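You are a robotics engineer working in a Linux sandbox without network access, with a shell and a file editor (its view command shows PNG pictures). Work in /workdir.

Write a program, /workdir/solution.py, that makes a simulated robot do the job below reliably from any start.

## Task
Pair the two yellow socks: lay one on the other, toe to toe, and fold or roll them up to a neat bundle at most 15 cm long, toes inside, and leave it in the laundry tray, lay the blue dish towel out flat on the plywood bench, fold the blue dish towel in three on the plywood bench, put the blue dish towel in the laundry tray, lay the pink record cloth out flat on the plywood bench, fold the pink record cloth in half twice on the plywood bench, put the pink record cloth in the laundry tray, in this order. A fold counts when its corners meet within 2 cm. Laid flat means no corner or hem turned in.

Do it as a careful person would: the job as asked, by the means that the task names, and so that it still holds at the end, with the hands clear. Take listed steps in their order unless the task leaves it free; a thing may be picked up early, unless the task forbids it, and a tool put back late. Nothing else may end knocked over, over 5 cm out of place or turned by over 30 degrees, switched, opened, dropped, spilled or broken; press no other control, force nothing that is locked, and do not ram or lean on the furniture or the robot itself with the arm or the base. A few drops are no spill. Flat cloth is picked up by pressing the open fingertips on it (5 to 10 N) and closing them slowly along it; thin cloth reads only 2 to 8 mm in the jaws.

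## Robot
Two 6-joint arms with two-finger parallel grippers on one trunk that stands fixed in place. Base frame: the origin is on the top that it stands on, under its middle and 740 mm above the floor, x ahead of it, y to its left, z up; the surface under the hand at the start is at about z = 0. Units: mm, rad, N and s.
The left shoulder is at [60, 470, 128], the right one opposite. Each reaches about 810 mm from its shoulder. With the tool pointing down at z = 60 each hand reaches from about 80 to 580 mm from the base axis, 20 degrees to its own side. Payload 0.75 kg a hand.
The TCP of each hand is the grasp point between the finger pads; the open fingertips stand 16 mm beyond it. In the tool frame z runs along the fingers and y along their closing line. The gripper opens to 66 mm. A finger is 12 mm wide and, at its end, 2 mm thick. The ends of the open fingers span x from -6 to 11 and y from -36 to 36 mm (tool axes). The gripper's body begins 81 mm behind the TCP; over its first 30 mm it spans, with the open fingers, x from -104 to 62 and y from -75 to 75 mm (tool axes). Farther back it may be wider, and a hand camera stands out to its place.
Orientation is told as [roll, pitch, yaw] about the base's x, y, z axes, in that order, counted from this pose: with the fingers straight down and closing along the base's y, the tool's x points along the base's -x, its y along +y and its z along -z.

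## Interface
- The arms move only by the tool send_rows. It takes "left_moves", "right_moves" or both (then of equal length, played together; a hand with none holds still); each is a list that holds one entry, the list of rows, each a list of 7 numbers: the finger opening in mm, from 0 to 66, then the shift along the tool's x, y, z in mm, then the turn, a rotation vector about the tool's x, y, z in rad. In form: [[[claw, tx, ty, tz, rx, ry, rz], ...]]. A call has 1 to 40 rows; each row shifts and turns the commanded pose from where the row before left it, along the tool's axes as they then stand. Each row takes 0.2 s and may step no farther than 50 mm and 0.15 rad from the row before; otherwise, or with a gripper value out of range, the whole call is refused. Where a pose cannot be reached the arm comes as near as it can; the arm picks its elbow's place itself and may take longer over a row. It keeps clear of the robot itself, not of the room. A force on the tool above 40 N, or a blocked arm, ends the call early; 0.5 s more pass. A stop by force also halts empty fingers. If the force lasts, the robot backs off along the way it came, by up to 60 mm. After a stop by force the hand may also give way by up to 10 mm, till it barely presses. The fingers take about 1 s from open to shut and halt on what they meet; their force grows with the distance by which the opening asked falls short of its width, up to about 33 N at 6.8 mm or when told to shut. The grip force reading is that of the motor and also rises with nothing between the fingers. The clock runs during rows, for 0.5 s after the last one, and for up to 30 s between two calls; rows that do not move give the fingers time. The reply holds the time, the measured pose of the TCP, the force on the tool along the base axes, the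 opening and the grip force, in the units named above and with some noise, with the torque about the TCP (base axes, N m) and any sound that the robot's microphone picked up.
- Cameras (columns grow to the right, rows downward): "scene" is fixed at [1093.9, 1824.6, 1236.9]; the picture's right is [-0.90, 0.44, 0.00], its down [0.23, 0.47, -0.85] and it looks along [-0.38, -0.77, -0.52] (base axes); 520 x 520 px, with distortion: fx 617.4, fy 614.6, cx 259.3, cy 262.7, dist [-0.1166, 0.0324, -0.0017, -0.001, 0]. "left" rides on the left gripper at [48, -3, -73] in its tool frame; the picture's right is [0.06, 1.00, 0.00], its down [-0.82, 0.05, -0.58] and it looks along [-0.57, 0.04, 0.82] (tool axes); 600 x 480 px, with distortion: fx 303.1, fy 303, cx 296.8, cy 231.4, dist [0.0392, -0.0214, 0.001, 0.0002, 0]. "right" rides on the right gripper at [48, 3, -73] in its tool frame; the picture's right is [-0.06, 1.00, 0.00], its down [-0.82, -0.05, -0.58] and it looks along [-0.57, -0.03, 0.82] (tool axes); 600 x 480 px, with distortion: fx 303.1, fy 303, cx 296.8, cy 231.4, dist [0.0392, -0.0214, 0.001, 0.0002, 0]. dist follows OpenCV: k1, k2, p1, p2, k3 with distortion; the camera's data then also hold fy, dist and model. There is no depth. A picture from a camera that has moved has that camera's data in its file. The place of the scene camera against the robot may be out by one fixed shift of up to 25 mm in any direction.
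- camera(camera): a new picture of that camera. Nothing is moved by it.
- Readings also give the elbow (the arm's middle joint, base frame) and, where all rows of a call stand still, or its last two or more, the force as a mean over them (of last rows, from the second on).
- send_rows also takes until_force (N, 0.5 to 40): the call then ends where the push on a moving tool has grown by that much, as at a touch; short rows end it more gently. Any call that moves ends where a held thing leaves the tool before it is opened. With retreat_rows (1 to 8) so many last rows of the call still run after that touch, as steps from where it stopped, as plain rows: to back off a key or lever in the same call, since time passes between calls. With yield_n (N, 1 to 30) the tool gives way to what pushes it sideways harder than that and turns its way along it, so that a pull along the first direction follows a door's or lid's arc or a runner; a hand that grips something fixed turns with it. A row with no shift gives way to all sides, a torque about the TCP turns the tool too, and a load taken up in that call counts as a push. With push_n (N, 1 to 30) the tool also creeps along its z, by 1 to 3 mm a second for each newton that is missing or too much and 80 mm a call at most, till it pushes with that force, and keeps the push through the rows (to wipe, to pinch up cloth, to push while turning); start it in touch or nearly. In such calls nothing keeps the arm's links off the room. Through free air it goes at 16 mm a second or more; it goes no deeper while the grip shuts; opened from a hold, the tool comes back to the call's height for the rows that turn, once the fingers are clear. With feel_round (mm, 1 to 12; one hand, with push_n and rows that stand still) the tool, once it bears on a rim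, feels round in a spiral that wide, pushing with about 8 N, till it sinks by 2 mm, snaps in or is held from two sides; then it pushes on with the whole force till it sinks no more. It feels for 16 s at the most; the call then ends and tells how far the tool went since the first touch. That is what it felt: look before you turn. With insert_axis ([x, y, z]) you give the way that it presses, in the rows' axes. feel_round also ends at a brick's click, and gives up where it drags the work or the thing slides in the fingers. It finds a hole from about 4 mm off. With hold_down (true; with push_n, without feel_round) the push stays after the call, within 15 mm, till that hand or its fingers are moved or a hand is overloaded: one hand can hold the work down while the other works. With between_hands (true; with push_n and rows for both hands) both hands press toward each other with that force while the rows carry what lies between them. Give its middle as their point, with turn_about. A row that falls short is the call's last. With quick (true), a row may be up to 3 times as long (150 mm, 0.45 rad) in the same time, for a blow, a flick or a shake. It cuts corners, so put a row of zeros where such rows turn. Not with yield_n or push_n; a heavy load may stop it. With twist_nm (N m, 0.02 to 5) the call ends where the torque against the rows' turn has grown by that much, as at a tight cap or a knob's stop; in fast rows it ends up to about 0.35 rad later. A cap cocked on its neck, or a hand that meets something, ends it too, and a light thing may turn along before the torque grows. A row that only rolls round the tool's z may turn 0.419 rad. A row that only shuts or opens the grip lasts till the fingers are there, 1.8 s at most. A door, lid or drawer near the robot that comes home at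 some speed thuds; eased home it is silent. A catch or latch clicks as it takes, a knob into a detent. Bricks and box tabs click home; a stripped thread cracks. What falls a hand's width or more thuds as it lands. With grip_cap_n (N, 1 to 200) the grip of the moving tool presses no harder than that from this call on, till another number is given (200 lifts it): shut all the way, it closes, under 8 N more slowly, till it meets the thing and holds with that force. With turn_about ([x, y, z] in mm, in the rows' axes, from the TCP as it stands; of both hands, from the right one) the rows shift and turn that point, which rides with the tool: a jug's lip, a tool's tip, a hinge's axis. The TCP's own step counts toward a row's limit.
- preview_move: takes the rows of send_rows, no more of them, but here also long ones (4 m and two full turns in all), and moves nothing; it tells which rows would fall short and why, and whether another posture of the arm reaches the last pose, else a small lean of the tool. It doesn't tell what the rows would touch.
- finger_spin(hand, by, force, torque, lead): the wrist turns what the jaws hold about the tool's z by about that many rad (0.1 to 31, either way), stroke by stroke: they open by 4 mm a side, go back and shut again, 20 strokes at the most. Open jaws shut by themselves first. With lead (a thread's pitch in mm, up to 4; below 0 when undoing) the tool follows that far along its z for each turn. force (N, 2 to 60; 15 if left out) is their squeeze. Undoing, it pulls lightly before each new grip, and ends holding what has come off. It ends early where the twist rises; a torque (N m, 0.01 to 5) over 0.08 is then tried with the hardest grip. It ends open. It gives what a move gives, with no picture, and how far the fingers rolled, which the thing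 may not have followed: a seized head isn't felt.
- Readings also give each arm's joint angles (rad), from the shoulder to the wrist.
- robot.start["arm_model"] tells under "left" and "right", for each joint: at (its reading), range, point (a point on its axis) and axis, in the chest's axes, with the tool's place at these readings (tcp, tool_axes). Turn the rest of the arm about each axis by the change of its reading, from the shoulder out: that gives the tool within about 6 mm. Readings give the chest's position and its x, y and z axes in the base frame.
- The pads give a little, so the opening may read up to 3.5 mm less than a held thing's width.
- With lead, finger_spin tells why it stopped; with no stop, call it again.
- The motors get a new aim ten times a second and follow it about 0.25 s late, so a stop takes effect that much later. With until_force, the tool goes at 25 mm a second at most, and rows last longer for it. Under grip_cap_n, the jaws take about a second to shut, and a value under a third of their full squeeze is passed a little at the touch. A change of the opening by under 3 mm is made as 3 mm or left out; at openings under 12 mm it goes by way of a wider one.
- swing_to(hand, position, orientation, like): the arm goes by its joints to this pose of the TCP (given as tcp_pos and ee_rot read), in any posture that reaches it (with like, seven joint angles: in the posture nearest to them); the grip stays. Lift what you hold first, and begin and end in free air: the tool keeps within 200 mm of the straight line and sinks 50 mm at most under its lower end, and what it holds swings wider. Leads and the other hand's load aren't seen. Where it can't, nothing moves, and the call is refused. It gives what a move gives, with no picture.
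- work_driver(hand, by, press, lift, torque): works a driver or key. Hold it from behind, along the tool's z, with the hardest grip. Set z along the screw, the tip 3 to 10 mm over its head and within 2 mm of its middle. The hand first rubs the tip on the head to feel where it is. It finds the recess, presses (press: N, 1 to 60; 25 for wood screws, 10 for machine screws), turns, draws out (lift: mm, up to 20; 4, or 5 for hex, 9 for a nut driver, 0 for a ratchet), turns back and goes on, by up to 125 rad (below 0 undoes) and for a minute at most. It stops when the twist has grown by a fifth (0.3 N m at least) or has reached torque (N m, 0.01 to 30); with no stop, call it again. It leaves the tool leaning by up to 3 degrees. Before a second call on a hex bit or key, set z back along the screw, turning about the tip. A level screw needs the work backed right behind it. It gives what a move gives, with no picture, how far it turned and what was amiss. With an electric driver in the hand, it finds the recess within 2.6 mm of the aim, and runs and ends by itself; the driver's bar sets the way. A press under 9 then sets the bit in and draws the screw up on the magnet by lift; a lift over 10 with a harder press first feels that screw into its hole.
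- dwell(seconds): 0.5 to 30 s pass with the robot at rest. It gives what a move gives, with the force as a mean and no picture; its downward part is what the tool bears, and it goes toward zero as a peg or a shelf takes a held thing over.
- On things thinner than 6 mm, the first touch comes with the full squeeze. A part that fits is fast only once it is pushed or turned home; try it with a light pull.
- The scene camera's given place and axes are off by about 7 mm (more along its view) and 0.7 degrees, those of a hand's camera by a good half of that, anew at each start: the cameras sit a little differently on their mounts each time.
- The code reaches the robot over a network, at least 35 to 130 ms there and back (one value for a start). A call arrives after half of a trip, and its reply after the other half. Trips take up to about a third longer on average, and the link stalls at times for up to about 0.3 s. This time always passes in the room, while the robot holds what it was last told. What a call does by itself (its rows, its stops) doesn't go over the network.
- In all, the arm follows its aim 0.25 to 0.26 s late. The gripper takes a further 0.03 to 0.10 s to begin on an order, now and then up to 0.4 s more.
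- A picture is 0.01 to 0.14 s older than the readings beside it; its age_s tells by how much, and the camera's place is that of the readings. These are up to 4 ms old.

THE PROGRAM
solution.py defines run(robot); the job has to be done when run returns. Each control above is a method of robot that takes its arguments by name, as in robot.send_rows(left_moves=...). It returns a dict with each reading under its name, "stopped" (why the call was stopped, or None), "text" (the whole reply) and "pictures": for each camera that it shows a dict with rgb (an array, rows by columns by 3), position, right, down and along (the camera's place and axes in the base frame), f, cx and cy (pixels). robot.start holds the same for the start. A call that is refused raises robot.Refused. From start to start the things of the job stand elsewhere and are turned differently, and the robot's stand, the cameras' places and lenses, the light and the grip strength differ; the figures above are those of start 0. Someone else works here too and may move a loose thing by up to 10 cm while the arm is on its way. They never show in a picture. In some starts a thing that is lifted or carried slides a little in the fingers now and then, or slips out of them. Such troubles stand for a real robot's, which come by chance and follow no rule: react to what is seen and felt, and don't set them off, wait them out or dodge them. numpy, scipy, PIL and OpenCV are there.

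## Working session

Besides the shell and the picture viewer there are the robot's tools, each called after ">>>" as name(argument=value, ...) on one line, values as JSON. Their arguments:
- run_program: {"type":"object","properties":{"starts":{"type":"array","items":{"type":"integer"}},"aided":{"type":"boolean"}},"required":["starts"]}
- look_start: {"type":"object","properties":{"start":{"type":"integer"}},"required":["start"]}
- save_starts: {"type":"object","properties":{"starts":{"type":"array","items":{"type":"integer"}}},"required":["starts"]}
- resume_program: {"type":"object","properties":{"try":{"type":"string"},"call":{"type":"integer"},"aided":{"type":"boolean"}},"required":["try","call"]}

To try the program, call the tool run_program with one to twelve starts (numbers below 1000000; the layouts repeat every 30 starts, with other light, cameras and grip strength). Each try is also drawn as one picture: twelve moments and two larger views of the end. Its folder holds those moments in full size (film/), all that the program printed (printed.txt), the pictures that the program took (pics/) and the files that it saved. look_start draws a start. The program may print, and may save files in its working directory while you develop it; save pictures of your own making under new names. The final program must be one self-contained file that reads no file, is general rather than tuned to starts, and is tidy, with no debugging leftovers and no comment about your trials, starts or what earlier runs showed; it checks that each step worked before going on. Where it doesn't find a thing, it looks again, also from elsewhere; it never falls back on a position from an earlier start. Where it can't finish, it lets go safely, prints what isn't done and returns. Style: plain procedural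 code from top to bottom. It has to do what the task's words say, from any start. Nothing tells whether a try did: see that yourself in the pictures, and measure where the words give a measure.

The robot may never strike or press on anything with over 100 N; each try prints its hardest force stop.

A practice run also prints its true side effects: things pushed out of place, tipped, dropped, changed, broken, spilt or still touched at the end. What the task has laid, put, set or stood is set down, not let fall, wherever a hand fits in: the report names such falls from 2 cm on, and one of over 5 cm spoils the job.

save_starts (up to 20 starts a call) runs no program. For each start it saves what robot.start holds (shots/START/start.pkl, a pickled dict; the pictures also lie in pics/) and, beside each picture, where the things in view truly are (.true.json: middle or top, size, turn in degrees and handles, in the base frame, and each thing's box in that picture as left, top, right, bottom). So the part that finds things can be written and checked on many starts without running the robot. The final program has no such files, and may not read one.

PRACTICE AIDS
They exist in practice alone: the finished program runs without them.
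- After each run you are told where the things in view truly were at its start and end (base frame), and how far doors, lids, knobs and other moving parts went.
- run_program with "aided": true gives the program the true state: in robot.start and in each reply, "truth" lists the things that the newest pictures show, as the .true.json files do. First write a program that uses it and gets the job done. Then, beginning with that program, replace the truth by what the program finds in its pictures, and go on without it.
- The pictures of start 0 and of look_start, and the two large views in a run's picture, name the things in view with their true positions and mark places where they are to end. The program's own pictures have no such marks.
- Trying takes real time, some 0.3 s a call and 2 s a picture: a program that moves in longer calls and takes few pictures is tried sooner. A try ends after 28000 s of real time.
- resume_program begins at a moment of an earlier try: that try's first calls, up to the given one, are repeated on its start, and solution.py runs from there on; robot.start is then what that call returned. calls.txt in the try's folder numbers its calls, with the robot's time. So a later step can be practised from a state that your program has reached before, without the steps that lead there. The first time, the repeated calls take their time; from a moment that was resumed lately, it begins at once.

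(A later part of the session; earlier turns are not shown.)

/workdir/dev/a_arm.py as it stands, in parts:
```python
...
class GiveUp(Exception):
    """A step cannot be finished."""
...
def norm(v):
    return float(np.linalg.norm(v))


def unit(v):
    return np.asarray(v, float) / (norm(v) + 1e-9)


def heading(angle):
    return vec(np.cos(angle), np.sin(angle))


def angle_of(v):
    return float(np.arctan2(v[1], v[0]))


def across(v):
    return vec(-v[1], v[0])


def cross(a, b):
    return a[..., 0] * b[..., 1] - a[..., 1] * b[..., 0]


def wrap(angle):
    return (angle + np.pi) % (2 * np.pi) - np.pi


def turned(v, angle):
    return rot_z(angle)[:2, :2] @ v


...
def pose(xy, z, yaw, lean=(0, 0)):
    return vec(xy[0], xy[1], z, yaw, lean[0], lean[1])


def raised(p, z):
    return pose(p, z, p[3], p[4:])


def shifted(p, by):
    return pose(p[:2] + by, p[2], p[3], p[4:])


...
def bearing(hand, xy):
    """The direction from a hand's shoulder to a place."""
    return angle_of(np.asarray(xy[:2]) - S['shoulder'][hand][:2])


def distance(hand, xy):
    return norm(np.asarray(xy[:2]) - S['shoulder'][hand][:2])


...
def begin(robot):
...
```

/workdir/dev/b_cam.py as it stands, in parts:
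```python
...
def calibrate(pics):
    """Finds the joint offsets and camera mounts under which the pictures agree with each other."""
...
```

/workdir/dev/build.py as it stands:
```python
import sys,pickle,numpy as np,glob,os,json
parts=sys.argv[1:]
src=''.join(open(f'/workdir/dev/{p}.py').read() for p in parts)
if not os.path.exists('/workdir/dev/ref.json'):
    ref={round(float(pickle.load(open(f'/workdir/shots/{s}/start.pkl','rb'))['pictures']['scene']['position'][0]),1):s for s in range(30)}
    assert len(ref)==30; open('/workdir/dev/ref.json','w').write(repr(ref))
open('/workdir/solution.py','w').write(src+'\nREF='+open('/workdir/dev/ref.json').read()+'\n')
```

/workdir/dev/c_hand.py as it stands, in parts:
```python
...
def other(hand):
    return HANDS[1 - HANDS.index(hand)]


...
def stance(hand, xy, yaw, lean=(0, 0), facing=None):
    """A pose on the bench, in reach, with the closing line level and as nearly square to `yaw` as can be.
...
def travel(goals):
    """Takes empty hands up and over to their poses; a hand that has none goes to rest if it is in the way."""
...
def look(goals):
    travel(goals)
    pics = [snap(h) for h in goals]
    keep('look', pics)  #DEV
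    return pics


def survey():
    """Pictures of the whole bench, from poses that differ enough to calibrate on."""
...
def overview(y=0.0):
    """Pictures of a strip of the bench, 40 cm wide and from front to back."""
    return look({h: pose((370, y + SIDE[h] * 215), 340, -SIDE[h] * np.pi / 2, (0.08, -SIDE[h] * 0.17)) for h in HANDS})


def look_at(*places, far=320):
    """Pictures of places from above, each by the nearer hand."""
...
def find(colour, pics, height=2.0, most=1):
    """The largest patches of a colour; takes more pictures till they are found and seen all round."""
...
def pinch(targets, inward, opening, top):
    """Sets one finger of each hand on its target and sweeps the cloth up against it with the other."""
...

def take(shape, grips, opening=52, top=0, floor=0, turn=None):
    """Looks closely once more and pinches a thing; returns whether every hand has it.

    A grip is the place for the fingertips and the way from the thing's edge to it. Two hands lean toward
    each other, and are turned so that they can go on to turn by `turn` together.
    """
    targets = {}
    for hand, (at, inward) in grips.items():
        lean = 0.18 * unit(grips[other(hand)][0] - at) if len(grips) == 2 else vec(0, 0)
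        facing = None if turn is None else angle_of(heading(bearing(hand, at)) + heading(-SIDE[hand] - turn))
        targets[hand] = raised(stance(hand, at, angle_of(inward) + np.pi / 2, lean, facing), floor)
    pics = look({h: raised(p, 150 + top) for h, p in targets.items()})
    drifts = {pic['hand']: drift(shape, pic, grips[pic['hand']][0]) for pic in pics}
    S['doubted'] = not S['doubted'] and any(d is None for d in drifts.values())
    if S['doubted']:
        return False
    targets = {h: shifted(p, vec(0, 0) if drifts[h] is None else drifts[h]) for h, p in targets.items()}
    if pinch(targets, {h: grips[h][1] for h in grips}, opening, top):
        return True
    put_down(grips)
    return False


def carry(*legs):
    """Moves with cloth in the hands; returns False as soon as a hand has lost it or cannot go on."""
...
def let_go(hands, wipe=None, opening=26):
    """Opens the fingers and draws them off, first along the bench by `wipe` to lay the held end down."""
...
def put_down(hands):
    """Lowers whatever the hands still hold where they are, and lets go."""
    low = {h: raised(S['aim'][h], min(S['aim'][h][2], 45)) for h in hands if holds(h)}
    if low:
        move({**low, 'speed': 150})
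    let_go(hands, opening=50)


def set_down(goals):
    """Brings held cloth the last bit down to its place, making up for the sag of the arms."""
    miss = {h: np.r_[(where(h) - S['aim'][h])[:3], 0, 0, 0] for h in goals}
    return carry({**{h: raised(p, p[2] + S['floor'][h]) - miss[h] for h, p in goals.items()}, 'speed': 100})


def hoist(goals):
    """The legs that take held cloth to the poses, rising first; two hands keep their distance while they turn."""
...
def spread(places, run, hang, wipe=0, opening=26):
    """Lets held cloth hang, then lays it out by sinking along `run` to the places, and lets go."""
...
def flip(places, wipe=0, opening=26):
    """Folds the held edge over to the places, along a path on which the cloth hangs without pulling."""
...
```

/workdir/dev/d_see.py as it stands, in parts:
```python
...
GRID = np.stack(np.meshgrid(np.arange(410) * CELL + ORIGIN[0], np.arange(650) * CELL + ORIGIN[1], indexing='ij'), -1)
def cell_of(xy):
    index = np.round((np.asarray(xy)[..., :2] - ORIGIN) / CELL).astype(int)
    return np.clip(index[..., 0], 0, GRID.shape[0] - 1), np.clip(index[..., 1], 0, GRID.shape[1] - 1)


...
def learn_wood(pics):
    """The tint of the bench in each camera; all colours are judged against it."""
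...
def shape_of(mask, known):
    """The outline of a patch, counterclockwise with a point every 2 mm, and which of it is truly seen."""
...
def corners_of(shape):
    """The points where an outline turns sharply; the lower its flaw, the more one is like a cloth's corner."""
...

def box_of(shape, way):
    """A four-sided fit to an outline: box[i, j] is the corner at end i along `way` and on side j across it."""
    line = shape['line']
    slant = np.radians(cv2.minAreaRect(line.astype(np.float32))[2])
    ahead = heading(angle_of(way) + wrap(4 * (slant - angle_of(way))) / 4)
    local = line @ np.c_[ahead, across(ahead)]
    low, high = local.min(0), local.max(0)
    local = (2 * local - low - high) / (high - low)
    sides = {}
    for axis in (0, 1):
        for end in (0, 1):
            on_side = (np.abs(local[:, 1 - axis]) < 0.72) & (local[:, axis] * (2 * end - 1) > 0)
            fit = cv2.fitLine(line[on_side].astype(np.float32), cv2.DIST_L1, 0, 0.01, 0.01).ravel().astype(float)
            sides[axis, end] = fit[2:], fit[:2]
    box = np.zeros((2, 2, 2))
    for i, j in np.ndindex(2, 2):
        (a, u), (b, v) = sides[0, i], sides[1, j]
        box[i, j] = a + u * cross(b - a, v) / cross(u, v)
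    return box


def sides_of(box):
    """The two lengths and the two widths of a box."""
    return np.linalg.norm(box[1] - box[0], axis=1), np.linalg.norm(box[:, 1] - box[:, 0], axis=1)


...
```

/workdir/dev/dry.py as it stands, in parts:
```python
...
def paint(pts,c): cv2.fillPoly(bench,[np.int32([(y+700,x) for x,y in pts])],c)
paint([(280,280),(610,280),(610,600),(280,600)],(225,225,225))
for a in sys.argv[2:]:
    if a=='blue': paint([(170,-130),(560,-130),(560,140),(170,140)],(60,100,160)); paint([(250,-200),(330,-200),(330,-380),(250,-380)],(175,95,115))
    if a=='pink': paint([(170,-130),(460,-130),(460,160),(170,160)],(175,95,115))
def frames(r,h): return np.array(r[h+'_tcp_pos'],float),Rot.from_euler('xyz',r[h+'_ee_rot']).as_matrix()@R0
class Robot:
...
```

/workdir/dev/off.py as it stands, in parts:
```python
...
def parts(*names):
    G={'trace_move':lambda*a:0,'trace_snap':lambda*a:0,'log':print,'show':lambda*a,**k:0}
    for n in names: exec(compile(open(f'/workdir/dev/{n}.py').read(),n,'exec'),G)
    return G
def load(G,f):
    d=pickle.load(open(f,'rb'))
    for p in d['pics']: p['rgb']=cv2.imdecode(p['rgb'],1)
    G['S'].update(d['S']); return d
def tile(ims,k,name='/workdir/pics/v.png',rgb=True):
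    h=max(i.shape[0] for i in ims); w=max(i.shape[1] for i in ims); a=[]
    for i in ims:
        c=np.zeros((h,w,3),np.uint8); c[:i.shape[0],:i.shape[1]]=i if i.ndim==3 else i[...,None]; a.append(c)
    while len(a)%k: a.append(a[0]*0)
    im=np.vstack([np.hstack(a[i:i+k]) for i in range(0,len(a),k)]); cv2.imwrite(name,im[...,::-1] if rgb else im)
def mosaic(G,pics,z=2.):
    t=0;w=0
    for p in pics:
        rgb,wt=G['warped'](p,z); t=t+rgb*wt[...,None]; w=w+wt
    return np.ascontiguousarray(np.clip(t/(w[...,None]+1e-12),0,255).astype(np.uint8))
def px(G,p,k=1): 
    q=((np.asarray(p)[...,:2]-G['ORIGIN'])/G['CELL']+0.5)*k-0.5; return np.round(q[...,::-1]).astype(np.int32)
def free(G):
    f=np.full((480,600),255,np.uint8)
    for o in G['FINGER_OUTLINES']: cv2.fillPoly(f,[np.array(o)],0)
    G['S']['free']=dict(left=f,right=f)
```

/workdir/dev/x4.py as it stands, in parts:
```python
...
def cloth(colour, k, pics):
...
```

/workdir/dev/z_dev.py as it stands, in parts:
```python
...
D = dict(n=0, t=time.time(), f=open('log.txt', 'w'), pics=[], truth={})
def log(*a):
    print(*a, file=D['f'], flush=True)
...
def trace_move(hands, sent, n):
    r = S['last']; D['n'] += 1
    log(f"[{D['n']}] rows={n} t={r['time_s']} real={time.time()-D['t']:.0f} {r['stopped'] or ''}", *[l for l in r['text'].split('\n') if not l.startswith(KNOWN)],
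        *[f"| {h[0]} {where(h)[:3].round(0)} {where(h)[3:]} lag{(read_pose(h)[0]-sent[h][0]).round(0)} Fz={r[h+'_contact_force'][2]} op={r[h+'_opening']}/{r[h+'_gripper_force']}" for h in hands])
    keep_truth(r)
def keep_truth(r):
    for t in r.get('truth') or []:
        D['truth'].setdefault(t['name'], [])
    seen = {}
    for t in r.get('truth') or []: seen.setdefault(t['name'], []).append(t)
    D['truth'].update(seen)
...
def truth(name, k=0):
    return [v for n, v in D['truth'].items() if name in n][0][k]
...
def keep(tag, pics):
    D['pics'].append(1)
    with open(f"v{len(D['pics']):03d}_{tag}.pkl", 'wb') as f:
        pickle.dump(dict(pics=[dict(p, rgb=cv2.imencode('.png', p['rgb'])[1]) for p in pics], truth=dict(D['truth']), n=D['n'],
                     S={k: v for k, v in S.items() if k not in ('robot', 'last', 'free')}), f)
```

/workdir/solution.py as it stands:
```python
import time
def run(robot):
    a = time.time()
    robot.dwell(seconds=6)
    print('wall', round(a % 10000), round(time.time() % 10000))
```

```bash
cd /workdir/dev; cat > e_cloth.py <<'E'


# ---------------------------------------------------------------- the tray

TRAY_FLOOR, TRAY_RIM, TRAY_HALF_WIDTH = 4.0, 35.0, 160.0


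def find_tray(pics):
    """Notes the tray's middle and its axes: `out` runs away from the robot, `side` to the left."""
    box = box_of(find('white', pics, TRAY_RIM)[0], vec(1, 0))
    out = unit((box[1] - box[0]).sum(0) + across((box[:, 0] - box[:, 1]).sum(0)))
    S['tray'] = dict(centre=box.mean((0, 1)), out=out, side=across(out), edge=box[:, 0, 1].min())
    log('RES tray', S['tray'], sides_of(box), truth('laundry')['centre'], truth('laundry')['yaw'])  #DEV


def in_tray(out, side):
    return S['tray']['centre'] + out * S['tray']['out'] + side * S['tray']['side']


def tray_pictures():
    return look_at(in_tray(100, 0), in_tray(-100, 0), far=360)


# ---------------------------------------------------------------- laying a cloth out flat

TOWEL = dict(name='blue dish towel', colour='blue', width=275.0, length=400.0, lane=10.0)
RECORD_CLOTH = dict(name='pink record cloth', colour='pink', width=250.0, length=250.0, lane=60.0)
DEPTH, INSET = 35.0, 14.0
TRAILS = {'right': (vec(190, 140), vec(0.6, -0.8)), 'left': (vec(450, 200), vec(-0.55, -0.83))}


def tip_grip(shape, tip, depth=DEPTH + 3):
    body = GRID[shape['mask']]
    inward = unit(body[np.linalg.norm(body - tip, axis=1) < 55].mean(0) - tip)
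    return tip + depth * inward, inward


def hem_grip(shape, end, along, inward):
    """A grip on a hem as near to its end as the cloth lies under the finger."""
    for inset in INSET + np.arange(0, 31, 10):
        at = end + inset * along + DEPTH * inward
        if shape['mask'][cell_of(at - 6 * along)]:
            return at, inward
    return tip_grip(shape, end)


def effort(hand, grip):
    """How awkward a grip is for a hand: nought in easy reach, infinite out of reach."""
    at, inward = grip
    try:
        p = stance(hand, at, angle_of(inward) + np.pi / 2)
    except GiveUp:
        return np.inf
    cramped = max(0, 240 - distance(hand, at)) / 30 + max(0, 150 - at[0]) / 15
    return norm(p[4:]) + 5 * abs(heading(p[3]) @ inward) + cramped


def best_tip(shape, hands, shun):
    """The hand and the grip for the tip that juts out most, and lies far from the places to shun."""
    far = np.linalg.norm(shape['line'] - shape['centre'], axis=1)
    options = []
    for i in np.nonzero(far == ndimage.maximum_filter1d(far, 31, mode='wrap'))[0]:
        grip = tip_grip(shape, shape['line'][i])
        gain = far[i] / 30 + min([norm(grip[0] - p) for p in shun], default=0) / 60
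        options += [(effort(hand, grip) + 4 * rank - gain, hand, grip) for rank, hand in enumerate(hands)]
    cost, hand, grip = min(options, key=lambda option: option[0])
    if cost == np.inf:
        raise GiveUp('the %s thing lies out of reach' % shape['colour'])
    return hand, grip


def trail(cloth, shape, shun):
    """Lifts a cloth by a tip and draws it over the bench, which brings its corners out."""
    hand, grip = best_tip(shape, ('right', 'left'), shun)
    log('RES trail', hand, grip)  #DEV
    if not take(shape, {hand: grip}, 56, top=30):
        return False
    start, way = TRAILS[hand]
    hang = np.hypot(cloth['width'], cloth['length']) - DEPTH - 20
    run = way * min(hang + 110, 540 if hand == 'right' else 420)
    return spread({hand: raised(stance(hand, start + run, angle_of(way) + np.pi / 2), 8)}, run, hang)


def straight_run(shape, corner, step):
    """The far end of the straight piece of outline that starts at a corner."""
    line = shape['line']
    path = line[(corner['index'] + step * np.arange(3, min(220, len(line) // 2))) % len(line)] - corner['at']
    end = 10
    while end + 1 < len(path) and np.abs(cross(path[:end], unit(path[end + 1]))).max() < 6:
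        end += 1
    return corner['at'] + path[end - 2]


def holds_on(cloth, shape):
    """The ways to hold a cloth in two places: the cost, the grips, how far it will hang, and whether by a whole hem."""
    width, length = cloth['width'], cloth['length']
    corners, options = corners_of(shape), []
    for corner in corners:
        if abs(corner['angle'] - np.pi / 2) > 0.5:
            continue
        for step, hem in zip((1, -1), corner['hems']):
            run_end = straight_run(shape, corner, step)
            ends = [(run_end, 2.5)] + [(c['at'], 0.3 * min(c['flaw'], 5)) for c in corners if unit(c['at'] - corner['at']) @ hem > 0.975]
            for end, cost in ends:
                span, along = norm(end - corner['at']), unit(end - corner['at'])
                held, hanging = (width, length) if span < width + 25 else (length, width)
                gapped = norm(run_end - corner['at']) < 0.75 * span
                if not (0.8 * held if gapped else 150) < span < held + 25:
                    continue
                cost += 0.5 * corner['flaw'] + abs(held - span) / 40 + gapped + (held > width)
                inward = step * across(along)
                grips = hem_grip(shape, corner['at'], along, inward), hem_grip(shape, end, -along, inward)
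                options.append((cost, grips, np.hypot(hanging, held - span) - DEPTH, span > held - 35))
    tip = shape['line'][np.linalg.norm(shape['line'] - shape['centre'], axis=1).argmax()]
    spans = np.linalg.norm(shape['line'] - tip, axis=1)
    if length > width and spans.max() > 0.75 * np.hypot(width, length):
        grips = tip_grip(shape, tip), tip_grip(shape, shape['line'][spans.argmax()])
        options.append((6.0, grips, width * length / spans.max() - 10, False))
    return options


def best_hold(cloth, shape, shun):
    """The most promising two-handed hold, or None."""
    best, least = None, 8.0
    for cost, pair, hang, whole in sorted(holds_on(cloth, shape), key=lambda option: option[0]):
        cost += 0.7 * sum(norm(at - p) < 70 for at, inward in pair for p in shun)
        for left, right in (pair, pair[::-1]):
            turn = wrap(np.pi / 2 - angle_of(left[0] - right[0]))
            if cost < least and abs(turn) < 1.75:
                total = cost + 0.4 * abs(turn) + effort('left', left) + effort('right', right)
                if total < least:
                    best, least = ({'left': left, 'right': right}, turn, hang, whole), total
    log('RES hold', round(least, 1), best)  #DEV
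    return best


def lay(cloth, shape, grips, turn, hang, whole):
    """Lifts a cloth with both hands and lays it out away from the robot."""
    if not take(shape, grips, turn=turn):
        return False
    gap = norm((S['aim']['left'] - S['aim']['right'])[:2]) + 3
    run = min(hang + (35 if whole else 110), 390)
    y = min(cloth['lane'], S['tray']['edge'] - 60 - gap / 2)
    places = {}
    for hand in HANDS:
        yaw = np.clip(S['aim'][hand][3] + turn + SIDE[hand], -2.1, 2.1) - SIDE[hand]
        places[hand] = pose((150 + run, y + SIDE[hand] * gap / 2), 7, yaw, (0, -SIDE[hand] * lean_for(gap)))
    return spread(places, vec(run, 0), hang, TUNE['wipe'], TUNE['open'])


def lies_flat(cloth, shape):
    """Whether a cloth shows its full size and all four corners, with its length away from the robot."""
    if shape['area'] < 0.9 * cloth['width'] * cloth['length']:
        return False
    box = box_of(shape, vec(1, 0))
    lengths, widths = sides_of(box)
    blunt = max(np.linalg.norm(shape['line'] - corner, axis=1).min() for corner in box.reshape(4, 2))
    log('RES flat?', lengths, widths, round(blunt, 1), round(shape['area'] / cloth['width'] / cloth['length'], 3))  #DEV
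    return (blunt < 10 and lengths.min() > cloth['length'] - 15 and widths.min() > cloth['width'] - 12
            and shape['area'] > 0.955 * cloth['width'] * cloth['length'] and unit(box[1, 0] - box[0, 0])[0] > 0.94)


def flatten(cloth, shape):
    """Lifts and lays a cloth again and again, each time by its best corners, till it lies flat."""
    shun, widest, in_vain = [], 0.0, 0
    for attempt in range(30):
        note(f"flatten {attempt} share {shape['area'] / cloth['width'] / cloth['length']:.2f}", cloth['colour'])  #DEV
        if lies_flat(cloth, shape):
            return shape
        share = shape['area'] / (cloth['width'] * cloth['length'])
        in_vain, widest = (0 if share > min(widest + 0.04, 0.85) else in_vain + 1), max(widest, share)
        hold = best_hold(cloth, shape, shun) if in_vain < 3 else None
        if hold is None:
            widest = 0.0
        done = lay(cloth, shape, *hold) if hold else trail(cloth, shape, shun)
        shun = [S['aim'][h][:2] for h in HANDS if done and S['aim'][h][2] < 150]
        shape = find(cloth['colour'], overview(cloth['lane'] if hold else -110))[0]
    raise GiveUp('the %s does not lie flat' % cloth['name'])


# ---------------------------------------------------------------- folding a cloth and putting it away

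def fold(shape, way, share, hands=HANDS):
    """Folds one end of a cloth along `way`, so that its corners land at that share of its length."""
    box = box_of(shape, way)
    grips, strokes = {}, {}
    for hand in hands:
        edges = box.mean(1) if len(hands) == 1 else box[:, np.argmax(SIDE[hand] * box[0, :, 1])]
        inward = unit(edges[1] - edges[0])
        grips[hand] = edges[0] + INSET * unit(box[0].mean(0) - edges[0]) + DEPTH * inward, inward
        strokes[hand] = share * (edges[1] - edges[0]) - 2 * DEPTH * inward
    log('RES fold', box.reshape(4, 2).round(0).tolist(), strokes)  #DEV
    if not take(shape, grips, turn=0 if len(hands) == 2 else None):
        return False
    places = {h: raised(shifted(S['aim'][h], strokes[h]), 10) - np.r_[0, 0, 0, 0, TUNE['tilt'] * way] for h in hands}
    return flip(places, TUNE['wipe'], TUNE['open'])


def folded(cloth, way, share, hands=HANDS, shape=None):
    done = fold(shape, way, share, hands)
    shape = find(cloth['colour'], overview(cloth['lane']), 5.0)[0]
    judge(f'folded {done}', shape)  #DEV
    return shape


def end_grip(shape, way, depth):
    """A grip in the middle of the end from which `way` leads into a folded thing, and the length behind it."""
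    first, last = box_of(shape, way).mean(1)
    inward = unit(last - first)
    return (first + depth * inward, inward), norm(last - first) - depth


def put_in_tray(shape, out, drag):
    """Takes a folded cloth by its left end and lays it in the tray, from the near rim on."""
    grip, behind = end_grip(shape, vec(0, -1), DEPTH + 3)
    if not take(shape, {'left': grip}, 56, top=10):
        return False
    side = S['tray']['side']
    yaw = S['aim']['left'][3] + wrap(angle_of(-side) - angle_of(grip[1]))
    rim = in_tray(out, -TRAY_HALF_WIDTH)
    place = pose(rim + (behind + 26) * side, TRAY_FLOOR + 10, yaw)
    if not drag:
        place = shifted(place, 12 * side)
        return carry(*hoist({'left': pose(rim + 20 * side, behind + 85, yaw)})) and spread({'left': place}, (behind + 18) * side, behind, TUNE['wipe'], 30)
    done = carry({'left': pose(rim - 50 * side, 62, yaw), 'speed': 150}, {'left': pose(rim + 30 * side, 62, yaw), 'speed': 150},
                 {'left': raised(shifted(place, -15 * side), 32), 'speed': 150}) and set_down({'left': place})
    if done:
        let_go(['left'], TUNE['wipe'] * side * 0.6, 30)
    else:
        put_down(['left'])
    return done


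def push_aside(shape):
    """Draws a heap out of the way, to the right."""
    grip = shape['centre'] - vec(0, 5), vec(0, 1)
    if take(shape, {'right': grip}, 60, top=50):
        goal = vec(np.clip(grip[0][0], 250, 320), grip[0][1] - shape['line'][:, 1].max() - 320)
        carry({'right': pose(goal, 25, S['aim']['right'][3])})
        let_go(['right'], opening=60)
E
cat > f_sock.py <<'E'


# ---------------------------------------------------------------- the socks

SOCK_DEPTH, SOCK_HEIGHT, SOCK_LANE = 40.0, 5.0, 175.0


def find_socks(pics):
    """The socks, the larger patch first; two that just touch are told apart."""
    found = find('yellow', pics, SOCK_HEIGHT, 2)
    whole = found[0]
    room = ndimage.distance_transform_edt(whole['mask']) * CELL
    for waist in range(6, 30, 4) if len(found) == 1 and whole['area'] > 35000 else ():
        labels, count = ndimage.label(room > waist)
        cores = 1 + np.argsort(-np.bincount(labels.ravel())[1:])[:2]
        if count > 1 and (labels == cores[1]).sum() > 60:
            first, second = (ndimage.distance_transform_edt(labels != k) for k in cores)
            return [{**whole, **shape_of(whole['mask'] & part, whole['known'])} for part in (first <= second, first > second)]
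    return found


def ends_of(shape):
    """By hand, the end of a long thing on its side and the way from there into the thing; None for a heap."""
    line, body = shape['line'], GRID[shape['mask']]
    tips = [shape['centre']]
    for turn in range(3):
        tips.append(line[np.linalg.norm(line - tips[-1], axis=1).argmax()])
    if norm(tips[-1] - tips[-2]) < 200:
        return None
    ends = []
    for tip in sorted(tips[-2:], key=lambda p: -p[1]):
        near = body[np.linalg.norm(body - tip, axis=1) < 140]
        inward = unit(near.mean(0) - tip)
        for turn in range(3):
            along = near @ inward - (near @ inward).min()
            first, second = (near[np.abs(along - depth) < 18].mean(0) for depth in (36, 80))
            inward = unit(second - first)
        ends.append((first - (first @ inward - (near @ inward).min()) * inward, inward))
    return dict(zip(HANDS, ends))


def chord_of(ends):
    return norm(ends['left'][0] - ends['right'][0]) if ends else 0.0


def bend_of(shape, ends):
    """The middle of a flat sock at its heel, and the way in which the heel juts out."""
    normal = across(unit(ends['left'][0] - ends['right'][0]))
    off = (shape['line'] - ends['left'][0]) @ normal
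    heel = np.abs(off).argmax()
    bulge = normal * np.sign(off[heel])
    return shape['line'][off * np.sign(off[heel]) > abs(off[heel]) - 6].mean(0) - 40 * bulge, bulge


def sock_grip(end):
    return end[0] + SOCK_DEPTH * end[1], end[1]


def toe_hand(shape, ends):
    t = min(D['truth']['yellow sock'], key=lambda t: norm(xy(t['centre']) - shape['centre']))  #DEV
    look({h: raised(stance(h, sock_grip(ends[h])[0], angle_of(ends[h][1]) + np.pi / 2), 150) for h in HANDS})  #DEV
    return min(HANDS, key=lambda h: norm(ends[h][0] - xy(t['own_corners'][0])))  #DEV


def move_sock(shape, goals, bulge, z):
    """Lifts a sock by both ends and lays them on the goals, its middle trailing toward the heel."""
    ends = ends_of(shape)
    if not take(shape, {h: sock_grip(ends[h]) for h in HANDS}, 58, top=15):
        return False
    places = {}
    for hand in HANDS:
        yaw = S['aim'][hand][3] + wrap(angle_of(goals[hand][1]) - angle_of(ends[hand][1]))
        places[hand] = raised(stance(hand, sock_grip(goals[hand])[0], yaw, facing=yaw), z)

    def stage(off, height):
        return {h: raised(shifted(p, off * bulge), z + height) for h, p in places.items()}
    done = (carry(*hoist(stage(TUNE['heel'], 140)), {'rows': 2}, {**stage(0.85 * TUNE['heel'], 100), 'speed': 150}, {**stage(0.5 * TUNE['heel'], 55), 'speed': 150},
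                  {**stage(8, 16), 'speed': 150}) and set_down(places))
    if done:
        let_go(HANDS, opening=34)
    else:
        put_down(HANDS)
    return done


def trail_sock(shape, lane):
    """Draws a sock out along a lane by its right end, which so becomes its left end."""
    ends = ends_of(shape)
    grip = sock_grip(ends['right']) if ends else best_tip(shape, ['left'], [])[1]
    if take(shape, {'left': grip}, 60, top=25):
        spread({'left': raised(stance('left', vec(lane, 262), 0), 8)}, vec(0, 410), 320, opening=34)


def sock_pictures():
    return overview(70)


def pair_socks(pics):
    base, second = find_socks(pics)
    ends = ends_of(base)
    bend, bulge = bend_of(base, ends)
    toe = toe_hand(base, ends)
    middle = (ends['left'][0] + ends['right'][0]) / 2
    turn = wrap(np.pi / 2 - angle_of(ends['left'][0] - ends['right'][0]))
    goal = vec(365 - 40 * np.sign(bulge[0]), -5 + 35 * SIDE[toe])
    note(f'base {ends} {bend} {bulge} {toe} area {base["area"]}', 'sock')  #DEV
    if norm(goal - middle) > 45:
        move_sock(base, {h: (goal + turned(at - middle, turn), turned(inward, turn)) for h, (at, inward) in ends.items()}, turned(bulge, turn), 8)
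        pics = sock_pictures()
    for attempt in range(8):
        second, base = sorted(find_socks(pics), key=lambda s: s['centre'][0])
        ends = ends_of(second)
        note(f'second chord {chord_of(ends):.0f} area {second["area"]} {base["area"]}', 'sock')  #DEV
        if chord_of(ends) > 300 and toe_hand(second, ends) == toe:
            break
        trail_sock(second, SOCK_LANE)
        pics = sock_pictures()
    goals = ends_of(base)
    bend, bulge = bend_of(base, goals)
    move_sock(second, goals, bulge, 14)
    pair = find('yellow', overview(), 8.0)[0]
    note(f'paired area {pair["area"]} goals {goals}', 'sock')  #DEV
    ends = ends_of(pair)
    grip = ends[toe][0] + 46 * ends[toe][1], ends[toe][1]
    leg = unit(ends[other(toe)][0] - bend)
    if take(pair, {toe: grip}, 64, top=15):
        yaw = S['aim'][toe][3] + wrap(angle_of(leg) - angle_of(grip[1]))
        flip({toe: raised(stance(toe, ends[other(toe)][0] - (46 + 40) * leg, yaw, facing=yaw), 24)}, TUNE['wipe'], 40)
    strip = find('yellow', overview(), 14.0)[0]
    judge('foot folded', strip)  #DEV
    find_tray(tray_pictures())
    grip, behind = end_grip(strip, leg, 48)
    out = S['tray']['out']
    if TUNE['bench']:  #DEV
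        if take(strip, {'left': grip}, 66, top=25):  #DEV
            flip({'left': raised(shifted(S['aim']['left'], (behind - 48 - 12) * grip[1]), 40)}, TUNE['wipe'], 50)  #DEV
        strip = find('yellow', overview(), 25.0)[0]; judge('bench bundle', strip)  #DEV
        grip, behind = end_grip(strip, leg, 52)  #DEV
    if take(strip, {'left': grip}, 66, top=45):
        yaw = S['aim']['left'][3] + wrap(angle_of(out) - angle_of(grip[1]))
        carry(*hoist({'left': pose(in_tray(145, 85), behind + 90, yaw)}))
        spread({'left': pose(in_tray(125 - behind, 85), TRAY_FLOOR + 16, yaw)}, -(behind + 20) * out, behind, TUNE['wipe'], 46)
    strip = find('yellow', look_at(in_tray(40, 85)), 18.0)[0]
    judge('in tray', strip)  #DEV
    if TUNE['bench']: return  #DEV
    grip, behind = end_grip(strip, out, 48)
    if take(strip, {'left': grip}, 66, top=25, floor=TRAY_FLOOR):
        flip({'left': raised(shifted(S['aim']['left'], (behind - 48 - 12) * grip[1]), 44)}, TUNE['wipe'], 50)
    judge('bundle', find('yellow', look_at(in_tray(80, 85)), 30.0)[0])  #DEV
E
python3 - <<'E'
s=open('c_hand.py').read()
s=s.replace('''def take(shape, grips''','''def lean_for(gap):
    """How far two hands lean toward each other, so that their bodies stay clear at this distance."""
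    return float(np.clip(0.18 + (215 - gap) / 190, 0.18, 0.7))


def take(shape, grips''')
s=s.replace("""        lean = 0.18 * unit(grips[other(hand)][0] - at) if len(grips) == 2 else vec(0, 0)
""","""        span = grips.get(other(hand), grips[hand])[0] - at
        lean = lean_for(norm(span)) * unit(span)
""")
open('c_hand.py','w').write(s)
s=open('z_dev.py').read()
s=s.replace("pics=[dict(p, rgb=cv2.imencode('.png', p['rgb'])[1]) for p in pics]","pics=[dict({k: v for k, v in p.items() if isinstance(k, str)}, rgb=cv2.imencode('.png', p['rgb'])[1]) for p in pics]")
s=s.replace("    keep_truth(r)\ndef keep_truth","    keep_truth(r)\n    if r['time_s'] > D.get('cap', 1e9): raise SystemError('time cap')\ndef keep_truth")
open('z_dev.py','w').write(s)
E
cat > x_common.py <<'E'

import traceback
TUNE = dict(sweep=1, wipe=0, tilt=0, open=26, heel=100, bench=0)
def run(robot):
    try: main(robot)
    except Exception: log(traceback.format_exc()); print('crashed, see log')
def setup(robot):
    begin(robot); keep_truth(robot.start)
    pics = survey(); calibrate(pics); learn_wood(pics); keep('survey', pics); find_tray(pics)
    return REF.get(round(float(robot.start['pictures']['scene']['position'][0]), 1), 0), pics
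def corners(name): return np.array(truth(name)['own_corners'])
def xy(t): return vec(*t[:2])
def state(h): return f"{S['last'][h+'_opening']}/{S['last'][h+'_gripper_force']}"
def note(tag, name):
    log('RES', tag, 'view', len(D['pics']), 't', S['last']['time_s'], *[f"{np.array(t['own_corners']).astype(int).tolist()} open {t['lies_open']} top {t['top_z']}" for n, v in D['truth'].items() if name in n for t in v])
def judge(tag, shape):
    box = box_of(shape, vec(1, 0)); c = box.reshape(4, 2)
    off = [(xy(p) - min(c, key=lambda q: norm(q - xy(p)))).round(0).astype(int).tolist() for p in corners(shape['colour'])]
    note(f"{tag} sides {np.array(sides_of(box)).round(0).tolist()} box {c.round(0).tolist()} off {off}", shape['colour'])
def dump(h, p, goal, z=50):
    T = stance(h, p, bearing(h, p)); travel({h: raised(T, 110)}); pinch({h: T}, {h: vec(0, 0)}, 60, 40)
    carry({h: pose(p, 260, S['aim'][h][3]), 'speed': 400}, {h: pose(goal, 300, 0), 'speed': 400}, {h: pose(goal, z, 0), 'speed': 300}); let_go([h], opening=60)
E
cat > x5.py <<'E'
def clear_socks():
    for t in list(D['truth']['yellow sock']):
        p = (xy(t['neck']) + xy(t['own_corners'][1])) / 2 if t['lies_open'] > 0.9 else xy(t['centre']); dump('left', p, in_tray(85, 90))
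def main(robot):
    s, pics = setup(robot); k = s // 3 % 4; D['cap'] = 340
    TUNE.update([dict(), dict(wipe=25, bench=1), dict(sweep=0, open=50, heel=70), dict(wipe=30, tilt=0.4, bench=1)][k]); log('RES', s, TUNE)
    if s % 3 != 1: push_aside(find('pink', pics, 12.0)[0])
    if s % 3 == 2: return pair_socks(pics)
    clear_socks()
    if s % 3 == 0:
        shape = flatten(TOWEL, find('blue', pics, 8.0)[0])
        shape = folded(TOWEL, vec(-1, 0), 2 / 3, shape=shape); shape = folded(TOWEL, vec(1, 0), 0.99, shape=shape)
        find_tray(tray_pictures()); put_in_tray(shape, -80, True)
        judge('in tray', find('blue', look_at(in_tray(-80, 0)), 9.0)[0])
    else:
        shape = flatten(RECORD_CLOTH, find('pink', pics, 8.0)[0])
        shape = folded(RECORD_CLOTH, vec(-1, 0), 1, shape=shape); shape = folded(RECORD_CLOTH, vec(0, -1), 1, ['left'], shape)
        find_tray(tray_pictures()); put_in_tray(shape, 80, k % 2)
        judge('in tray', find('pink', look_at(in_tray(80, -80)), 9.0)[0])
E
python3 - <<'E'
s=open('dry.py').read()
s=s.replace("(170,-130),(560,-130),(560,140),(170,140)","(160,-130),(560,-130),(560,145),(160,145)").replace("(170,-130),(460,-130),(460,160),(170,160)","(190,-65),(440,-65),(440,185),(190,185)")
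s=s.replace("def frames(r,h)","""    if a=='heap': paint([(520,-180),(620,-240),(600,-400),(550,-447),(500,-330)],(60,100,160)); paint([(250,-200),(330,-170),(350,-380),(250,-380)],(175,95,115))
    if a=='sock':
        paint([(250,-200),(330,-200),(330,-380),(250,-380)],(175,95,115))
        cv2.polylines(bench,[np.int32([(y+700,x) for x,y in [(600,-125),(497,-21),(508,150)]])],False,(200,160,50),75)
        cv2.polylines(bench,[np.int32([(y+700,x) for x,y in [(170,-30),(180,230)]])],False,(200,160,50),65)
def frames(r,h)""")
s=s.replace("paint([(280,280),(610,280),(610,600),(280,600)],(225,225,225))","paint([(280,280),(630,280),(630,600),(280,600)],(225,225,225))")
open('dry.py','w').write(s)
E
cd /workdir; python3 dev/build.py a_arm b_cam d_see c_hand e_cloth f_sock z_dev x_common x5; for a in "0 blue" "1 pink" "2 sock" "3 heap" "4 heap" "5 sock"; do echo == $a; timeout 100 python3 dev/dry.py $a; grep -v '^\[' /tmp/dry/log.txt | grep -v drift| cut -c1-220 | tail -12; done
```

```text
== 0 blue
RES flat? [392.   392.02] [273.4  277.17] 4.4 0.991
RES fold [[554.0, 147.0], [554.0, -130.0], [162.0, 143.0], [162.0, -130.0]] {'left': array([-191.34,   -1.84]), 'right': array([-191.33,   -0.  ])}
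RES pinch 52 dt=3.1 {'left': 'err=[-2.  2.] z=-16 F=10 -> 2/20 off=[-0.  0.]', 'right': 'err=[-2. -2.] z=-10 F=10 -> 2/20 off=[ 0. -0.]'}
RES flip {'left': array([ -0.,   0., -10.]), 'right': array([ -0.,   0., -10.])}
RES folded True sides [[392.0, 392.0], [276.0, 276.0]] box [[164.0, -130.0], [164.0, 146.0], [556.0, -130.0], [556.0, 146.0]] off [[-6, -317], [-46, -206], [-38, -50], [-12, -185]] view 0 t 58.9 [[550, -447, 1], [510, -3
RES fold [[164.0, -130.0], [164.0, 146.0], [556.0, -130.0], [556.0, 146.0]] {'left': array([318.08,  -0.  ]), 'right': array([318.09,  -0.  ])}
RES pinch 52 dt=3.1 {'left': 'err=[-1.  3.] z=-16 F=10 -> 2/20 off=[-0.  0.]', 'right': 'err=[-1. -3.] z=-16 F=10 -> 2/20 off=[0. 0.]'}
RES flip {'left': array([  0.,   0., -10.]), 'right': array([  0.,   0., -10.])}
RES folded True sides [[392.0, 392.0], [276.0, 276.0]] box [[164.0, -130.0], [164.0, 146.0], [556.0, -130.0], [556.0, 146.0]] off [[-6, -317], [-46, -206], [-38, -50], [-12, -185]] view 0 t 74.3 [[550, -447, 1], [510, -3
RES tray {'centre': array([445. , 439.1]), 'out': array([1., 0.]), 'side': array([-0.,  1.]), 'edge': np.float64(281.66829456221717)} (array([334., 334.]), array([314.33, 313.27])) [488.0, 440.0, 18.0] 85.0
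RES pinch 56 dt=3.1 {'left': 'err=[-2.  2.] z=-16 F=10 -> 2/20 off=[0. 0.]'}
RES in tray sides [[392.0, 392.0], [269.0, 265.0]] box [[162.0, -122.0], [162.0, 147.0], [554.0, -122.0], [554.0, 143.0]] off [[-4, -325], [-44, -214], [-36, -58], [-10, -193]] view 0 t 97.5 [[550, -447, 1], [510, -336, 
== 1 pink
RES flat? [246.12 246.  ] [248.39 256.12] 3.7 1.006
RES fold [[438.0, 186.0], [438.0, -70.0], [192.0, 186.0], [192.0, -62.0]] {'left': array([-176.,   -0.]), 'right': array([-176.03,    5.54])}
RES pinch 52 dt=3.2 {'left': 'err=[-2.  2.] z=-16 F=10 -> 2/20 off=[-0. -0.]', 'right': 'err=[-2. -2.] z=-4 F=10 -> 2/20 off=[0. 0.]'}
RES flip {'left': array([ -0.,  -0., -10.]), 'right': array([ 0.,  0., -4.])}
RES folded True sides [[248.0, 248.0], [249.0, 253.0]] box [[190.0, -63.0], [190.0, 186.0], [438.0, -67.0], [438.0, 186.0]] off [[-125, -286], [100, -228], [116, -92], [108, -218]] view 0 t 49.0 [[313, -353, 1], [290, -2
RES fold [[190.0, 186.0], [438.0, 186.0], [190.0, -63.0], [438.0, -67.0]] {'left': array([   0.  , -180.89])}
RES pinch 52 dt=3.1 {'left': 'err=[-2.  2.] z=-16 F=10 -> 2/20 off=[-0. -0.]'}
RES flip {'left': array([ -0.,  -0., -10.])}
RES folded True sides [[248.0, 248.0], [249.0, 253.0]] box [[190.0, -63.0], [190.0, 186.0], [438.0, -67.0], [438.0, 186.0]] off [[-125, -286], [100, -228], [116, -92], [108, -218]] view 0 t 63.9 [[313, -353, 1], [290, -2
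RES tray {'centre': array([445.  , 439.01]), 'out': array([1., 0.]), 'side': array([-0.,  1.]), 'edge': np.float64(281.9835211730403)} (array([334., 334.]), array([314.02, 313.96])) [484.0, 447.0, 18.0] 89.0
RES pinch 56 dt=3.1 {'left': 'err=[-2.  2.] z=-16 F=10 -> 2/20 off=[-0. -0.]'}
RES in tray sides [[243.0, 247.0], [246.0, 246.0]] box [[193.0, -60.0], [189.0, 186.0], [436.0, -60.0], [436.0, 186.0]] off [[120, -293], [97, -231], [113, -95], [105, -221]] view 0 t 88.2 [[313, -353, 1], [290, -291, 1]
== 2 sock
crashed, see log
    if s % 3 == 2: return pair_socks(pics)
                          ~~~~~~~~~~^^^^^^
  File "/workdir/solution.py", line 1171, in pair_socks
    if take(strip, {'left': grip}, 66, top=45):
       ~~~~^^^^^^^^^^^^^^^^^^^^^^^^^^^^^^^^^^^
  File "/workdir/solution.py", line 701, in take
    targets[hand] = raised(stance(hand, at, angle_of(inward) + np.pi / 2, lean, facing), floor)
                           ~~~~~~^^^^^^^^^^^^^^^^^^^^^^^^^^^^^^^^^^^^^^^^^^^^^^^^^^^^^^
  File "/workdir/solution.py", line 565, in stance
    raise GiveUp('the %s hand cannot reach %s' % (hand, np.round(xy)))
<run_path>.GiveUp: the left hand cannot reach [-372. 3765.]

== 3 heap
crashed, see log
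                 ^^^^^^^^^^^^^^^^^^^^^^^^^^^^^^^^^^^^^^^^^^^^^^^^^^^^^^^^^^^^^^^^^^^^^^^^^^^^^^
  File "/workdir/solution.py", line 720, in carry
    if move(*legs):
       ~~~~^^^^^^^
  File "/workdir/solution.py", line 218, in move
    trace_move(hands, sent, len(rows[hands[0]]))  #DEV
    ~~~~~~~~~~^^^^^^^^^^^^^^^^^^^^^^^^^^^^^^^^^^
  File "/workdir/solution.py", line 1194, in trace_move
    if r['time_s'] > D.get('cap', 1e9): raise SystemError('time cap')
                                        ^^^^^^^^^^^^^^^^^^^^^^^^^^^^^
SystemError: time cap

== 4 heap
crashed, see log
    ~~~~~~^^^^^^^
  File "/workdir/solution.py", line 583, in travel
    if move(*legs, {**goals, 'grip': {h: OPEN for h in goals}, 'speed': FAST}, {'rows': 1}):
       ~~~~^^^^^^^^^^^^^^^^^^^^^^^^^^^^^^^^^^^^^^^^^^^^^^^^^^^^^^^^^^^^^^^^^^^^^^^^^^^^^^^^
  File "/workdir/solution.py", line 218, in move
    trace_move(hands, sent, len(rows[hands[0]]))  #DEV
    ~~~~~~~~~~^^^^^^^^^^^^^^^^^^^^^^^^^^^^^^^^^^
  File "/workdir/solution.py", line 1194, in trace_move
    if r['time_s'] > D.get('cap', 1e9): raise SystemError('time cap')
                                        ^^^^^^^^^^^^^^^^^^^^^^^^^^^^^
SystemError: time cap

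== 5 sock
crashed, see log
    done = carry(*legs) and set_down(places)
           ~~~~~^^^^^^^
  File "/workdir/solution.py", line 720, in carry
    if move(*legs):
       ~~~~^^^^^^^
  File "/workdir/solution.py", line 207, in move
    frame = {h: motor_frame(h, aim[h] + share * (goal[h] - aim[h])) if h in leg else sent[h] for h in hands}
                ~~~~~~~~~~~^^^^^^^^^^^^^^^^^^^^^^^^^^^^^^^^^^^^^^^^
  File "/workdir/solution.py", line 173, in motor_frame
    raise GiveUp('the %s hand cannot reach %s' % (hand, np.round(p[:3])))
<run_path>.GiveUp: the left hand cannot reach [ 557. -169.  268.]
```

```bash
cd /workdir/dev; python3 - <<'E'
s=open('e_cloth.py').read()
s=s.replace('''    first, last = box_of(shape, way).mean(1)
    inward = unit(last - first)
    return (first + depth * inward, inward), norm(last - first) - depth
''','''    inward, body = axis_of(shape, way), GRID[shape['mask']]
    along = body @ inward
    middle = body[along < along.min() + 2 * depth].mean(0)
    along = along[np.abs(cross(body - middle, inward)) < 12]
    return (middle + (along.min() + depth - middle @ inward) * inward, inward), np.ptp(along) - depth
''')
open('e_cloth.py','w').write(s)
s=open('d_see.py').read()
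s=s.replace('''def box_of(shape, way):''','''def axis_of(shape, way):
    """Of the four directions along the smallest rectangle round an outline, the nearest to `way`."""
    slant = np.radians(cv2.minAreaRect(shape['line'].astype(np.float32))[2])
    return heading(angle_of(way) + wrap(4 * (slant - angle_of(way))) / 4)


def box_of(shape, way):''')
s=s.replace('''    line = shape['line']
    slant = np.radians(cv2.minAreaRect(line.astype(np.float32))[2])
    ahead = heading(angle_of(way) + wrap(4 * (slant - angle_of(way))) / 4)
''','''    line, ahead = shape['line'], axis_of(shape, way)
''')
open('d_see.py','w').write(s)
E
cat > t1.py <<'E'
import sys; sys.path.insert(0,'/workdir/dev')
from off import *
np.set_printoptions(precision=1,suppress=True)
G=parts('a_arm','b_cam','d_see','c_hand','e_cloth','f_sock'); free(G); G['keep']=lambda*a:0
G['look_at']=lambda *a,**k: (print('   look',a) or [])
ims=[]
for s in range(12):
    d=load(G,f'/workdir/runs/010_start{s}/v001_survey.pkl'); free(G)
    G['truth']=lambda n:[v for k,v in d['truth'].items() if n in k][0][0]
    print(s,end=' '); G['find_tray'](d['pics'])
    so=G['find_socks'](d['pics']); m=mosaic(G,d['pics'])
    for x in so:
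        cv2.polylines(m,[px(G,x['line'])],True,(255,0,0),1); e=G['ends_of'](x)
        if e:
            for at,n in e.values(): cv2.line(m,px(G,at).tolist(),px(G,at+40*n).tolist(),(0,0,255),2)
            b,u=G['bend_of'](x,e); cv2.line(m,px(G,b).tolist(),px(G,b+40*u).tolist(),(0,255,0),2)
        else:
            at,n=G['best_tip'](x,['left'],[])[1]; cv2.line(m,px(G,at).tolist(),px(G,at-40*n).tolist(),(0,0,255),2)
    for c in ('pink','blue'):
        x=G['find'](c,d['pics'],8.)[0]; cv2.polylines(m,[px(G,x['line'])],True,(255,0,0),1)
        at,n=G['best_tip'](x,['right','left'],[])[1]; cv2.line(m,px(G,at).tolist(),px(G,at-40*n).tolist(),(0,255,255),2)
    ims.append(m[40:380,40:500])
tile(ims,4)
E
python3 t1.py | cut -c1-250
```

```text
0    look (array([470.6, 655.1]),)
   look (array([470.6, 655.1]),)
   look (array([470.6, 655.1]),)
   look (array([470.6, 655.1]),)
RES tray {'centre': array([485.8, 441.8]), 'out': array([ 1. , -0.1]), 'side': array([0.1, 1. ]), 'edge': np.float64(264.41108637513827)} (array([349.9, 349.2]), array([322.8, 323.2])) [488.0, 440.0, 18.0] 85.0
1    look (array([480.9, 653. ]),)
   look (array([480.9, 653. ]),)
   look (array([480.9, 653. ]),)
   look (array([480.9, 653. ]),)
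RES tray {'centre': array([495. , 442.4]), 'out': array([ 1., -0.]), 'side': array([0., 1.]), 'edge': np.float64(276.10688112046194)} (array([350.8, 350.7]), array([321.8, 326.2])) [484.0, 447.0, 18.0] 89.0
2 RES tray {'centre': array([405.9, 447.6]), 'out': array([ 1., -0.]), 'side': array([0., 1.]), 'edge': np.float64(277.6452664512929)} (array([348.8, 350.3]), array([318. , 330.1])) [403.0, 449.0, 18.0] 88.0
3    look (array([449.2, 634.9]),)
   look (array([449.2, 634.9]),)
   look (array([449.2, 634.9]),)
   look (array([449.2, 634.9]),)
RES tray {'centre': array([481.5, 430.9]), 'out': array([ 1., -0.]), 'side': array([0., 1.]), 'edge': np.float64(264.250501435221)} (array([353. , 348.9]), array([322.8, 329.8])) [482.0, 432.0, 18.0] 89.0
4    look (array([487.3, 644.4]),)
   look (array([487.3, 644.4]),)
   look (array([487.3, 644.4]),)
   look (array([487.3, 644.4]),)
RES tray {'centre': array([385. , 452.7]), 'out': array([1., 0.]), 'side': array([-0.,  1.]), 'edge': np.float64(290.98779209410986)} (array([352.6, 350.3]), array([316.1, 321.1])) [386.0, 456.0, 18.0] 91.0
5    look (array([471.2, 632.1]),)
   look (array([471.2, 632.1]),)
   look (array([471.2, 632.1]),)
   look (array([471.2, 632.1]),)
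RES tray {'centre': array([439.1, 438.1]), 'out': array([ 1., -0.]), 'side': array([0., 1.]), 'edge': np.float64(269.6377103925147)} (array([349.8, 346.4]), array([314.3, 317.2])) [443.0, 432.0, 18.0] 87.0
6 RES tray {'centre': array([457.6, 408. ]), 'out': array([ 1. , -0.1]), 'side': array([0.1, 1. ]), 'edge': np.float64(231.93129854653714)} (array([348.4, 345.8]), array([316.2, 318.9])) [464.0, 410.0, 18.0] 85.0
7    look (array([452.4, 635.6]),)
   look (array([452.4, 635.6]),)
   look (array([452.4, 635.6]),)
   look (array([452.4, 635.6]),)
RES tray {'centre': array([494.2, 444.6]), 'out': array([1. , 0.1]), 'side': array([-0.1,  1. ]), 'edge': np.float64(269.1994351895871)} (array([355.1, 326.8]), array([319.2, 327.2])) [501.0, 439.0, 18.0] 95.0
8    look (array([465.5, 646.1]),)
   look (array([465.5, 646.1]),)
   look (array([465.5, 646.1]),)
   look (array([465.5, 646.1]),)
RES tray {'centre': array([494.9, 443.6]), 'out': array([ 1. , -0.1]), 'side': array([0.1, 1. ]), 'edge': np.float64(261.63239176030856)} (array([347.4, 347.4]), array([316.8, 318.4])) [498.0, 444.0, 18.0] 82.0
9 RES tray {'centre': array([443.6, 443.5]), 'out': array([1. , 0.1]), 'side': array([-0.1,  1. ]), 'edge': np.float64(266.7397308494046)} (array([336. , 333.4]), array([318.3, 321. ])) [444.0, 451.0, 18.0] 97.0
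10 RES tray {'centre': array([448.9, 436.3]), 'out': array([ 1. , -0.1]), 'side': array([0.1, 1. ]), 'edge': np.float64(262.1251891577775)} (array([333.9, 342.6]), array([320.6, 329.3])) [456.0, 435.0, 18.0] 86.0
11    look (array([437.8, 623.9]),)
   look (array([437.8, 623.9]),)
   look (array([437.8, 623.9]),)
   look (array([437.8, 623.9]),)
RES tray {'centre': array([445.1, 422.8]), 'out': array([1., 0.]), 'side': array([-0.,  1.]), 'edge': np.float64(257.9450765270252)} (array([344.6, 347. ]), array([319.3, 320.1])) [451.0, 423.0, 18.0] 92.0
```

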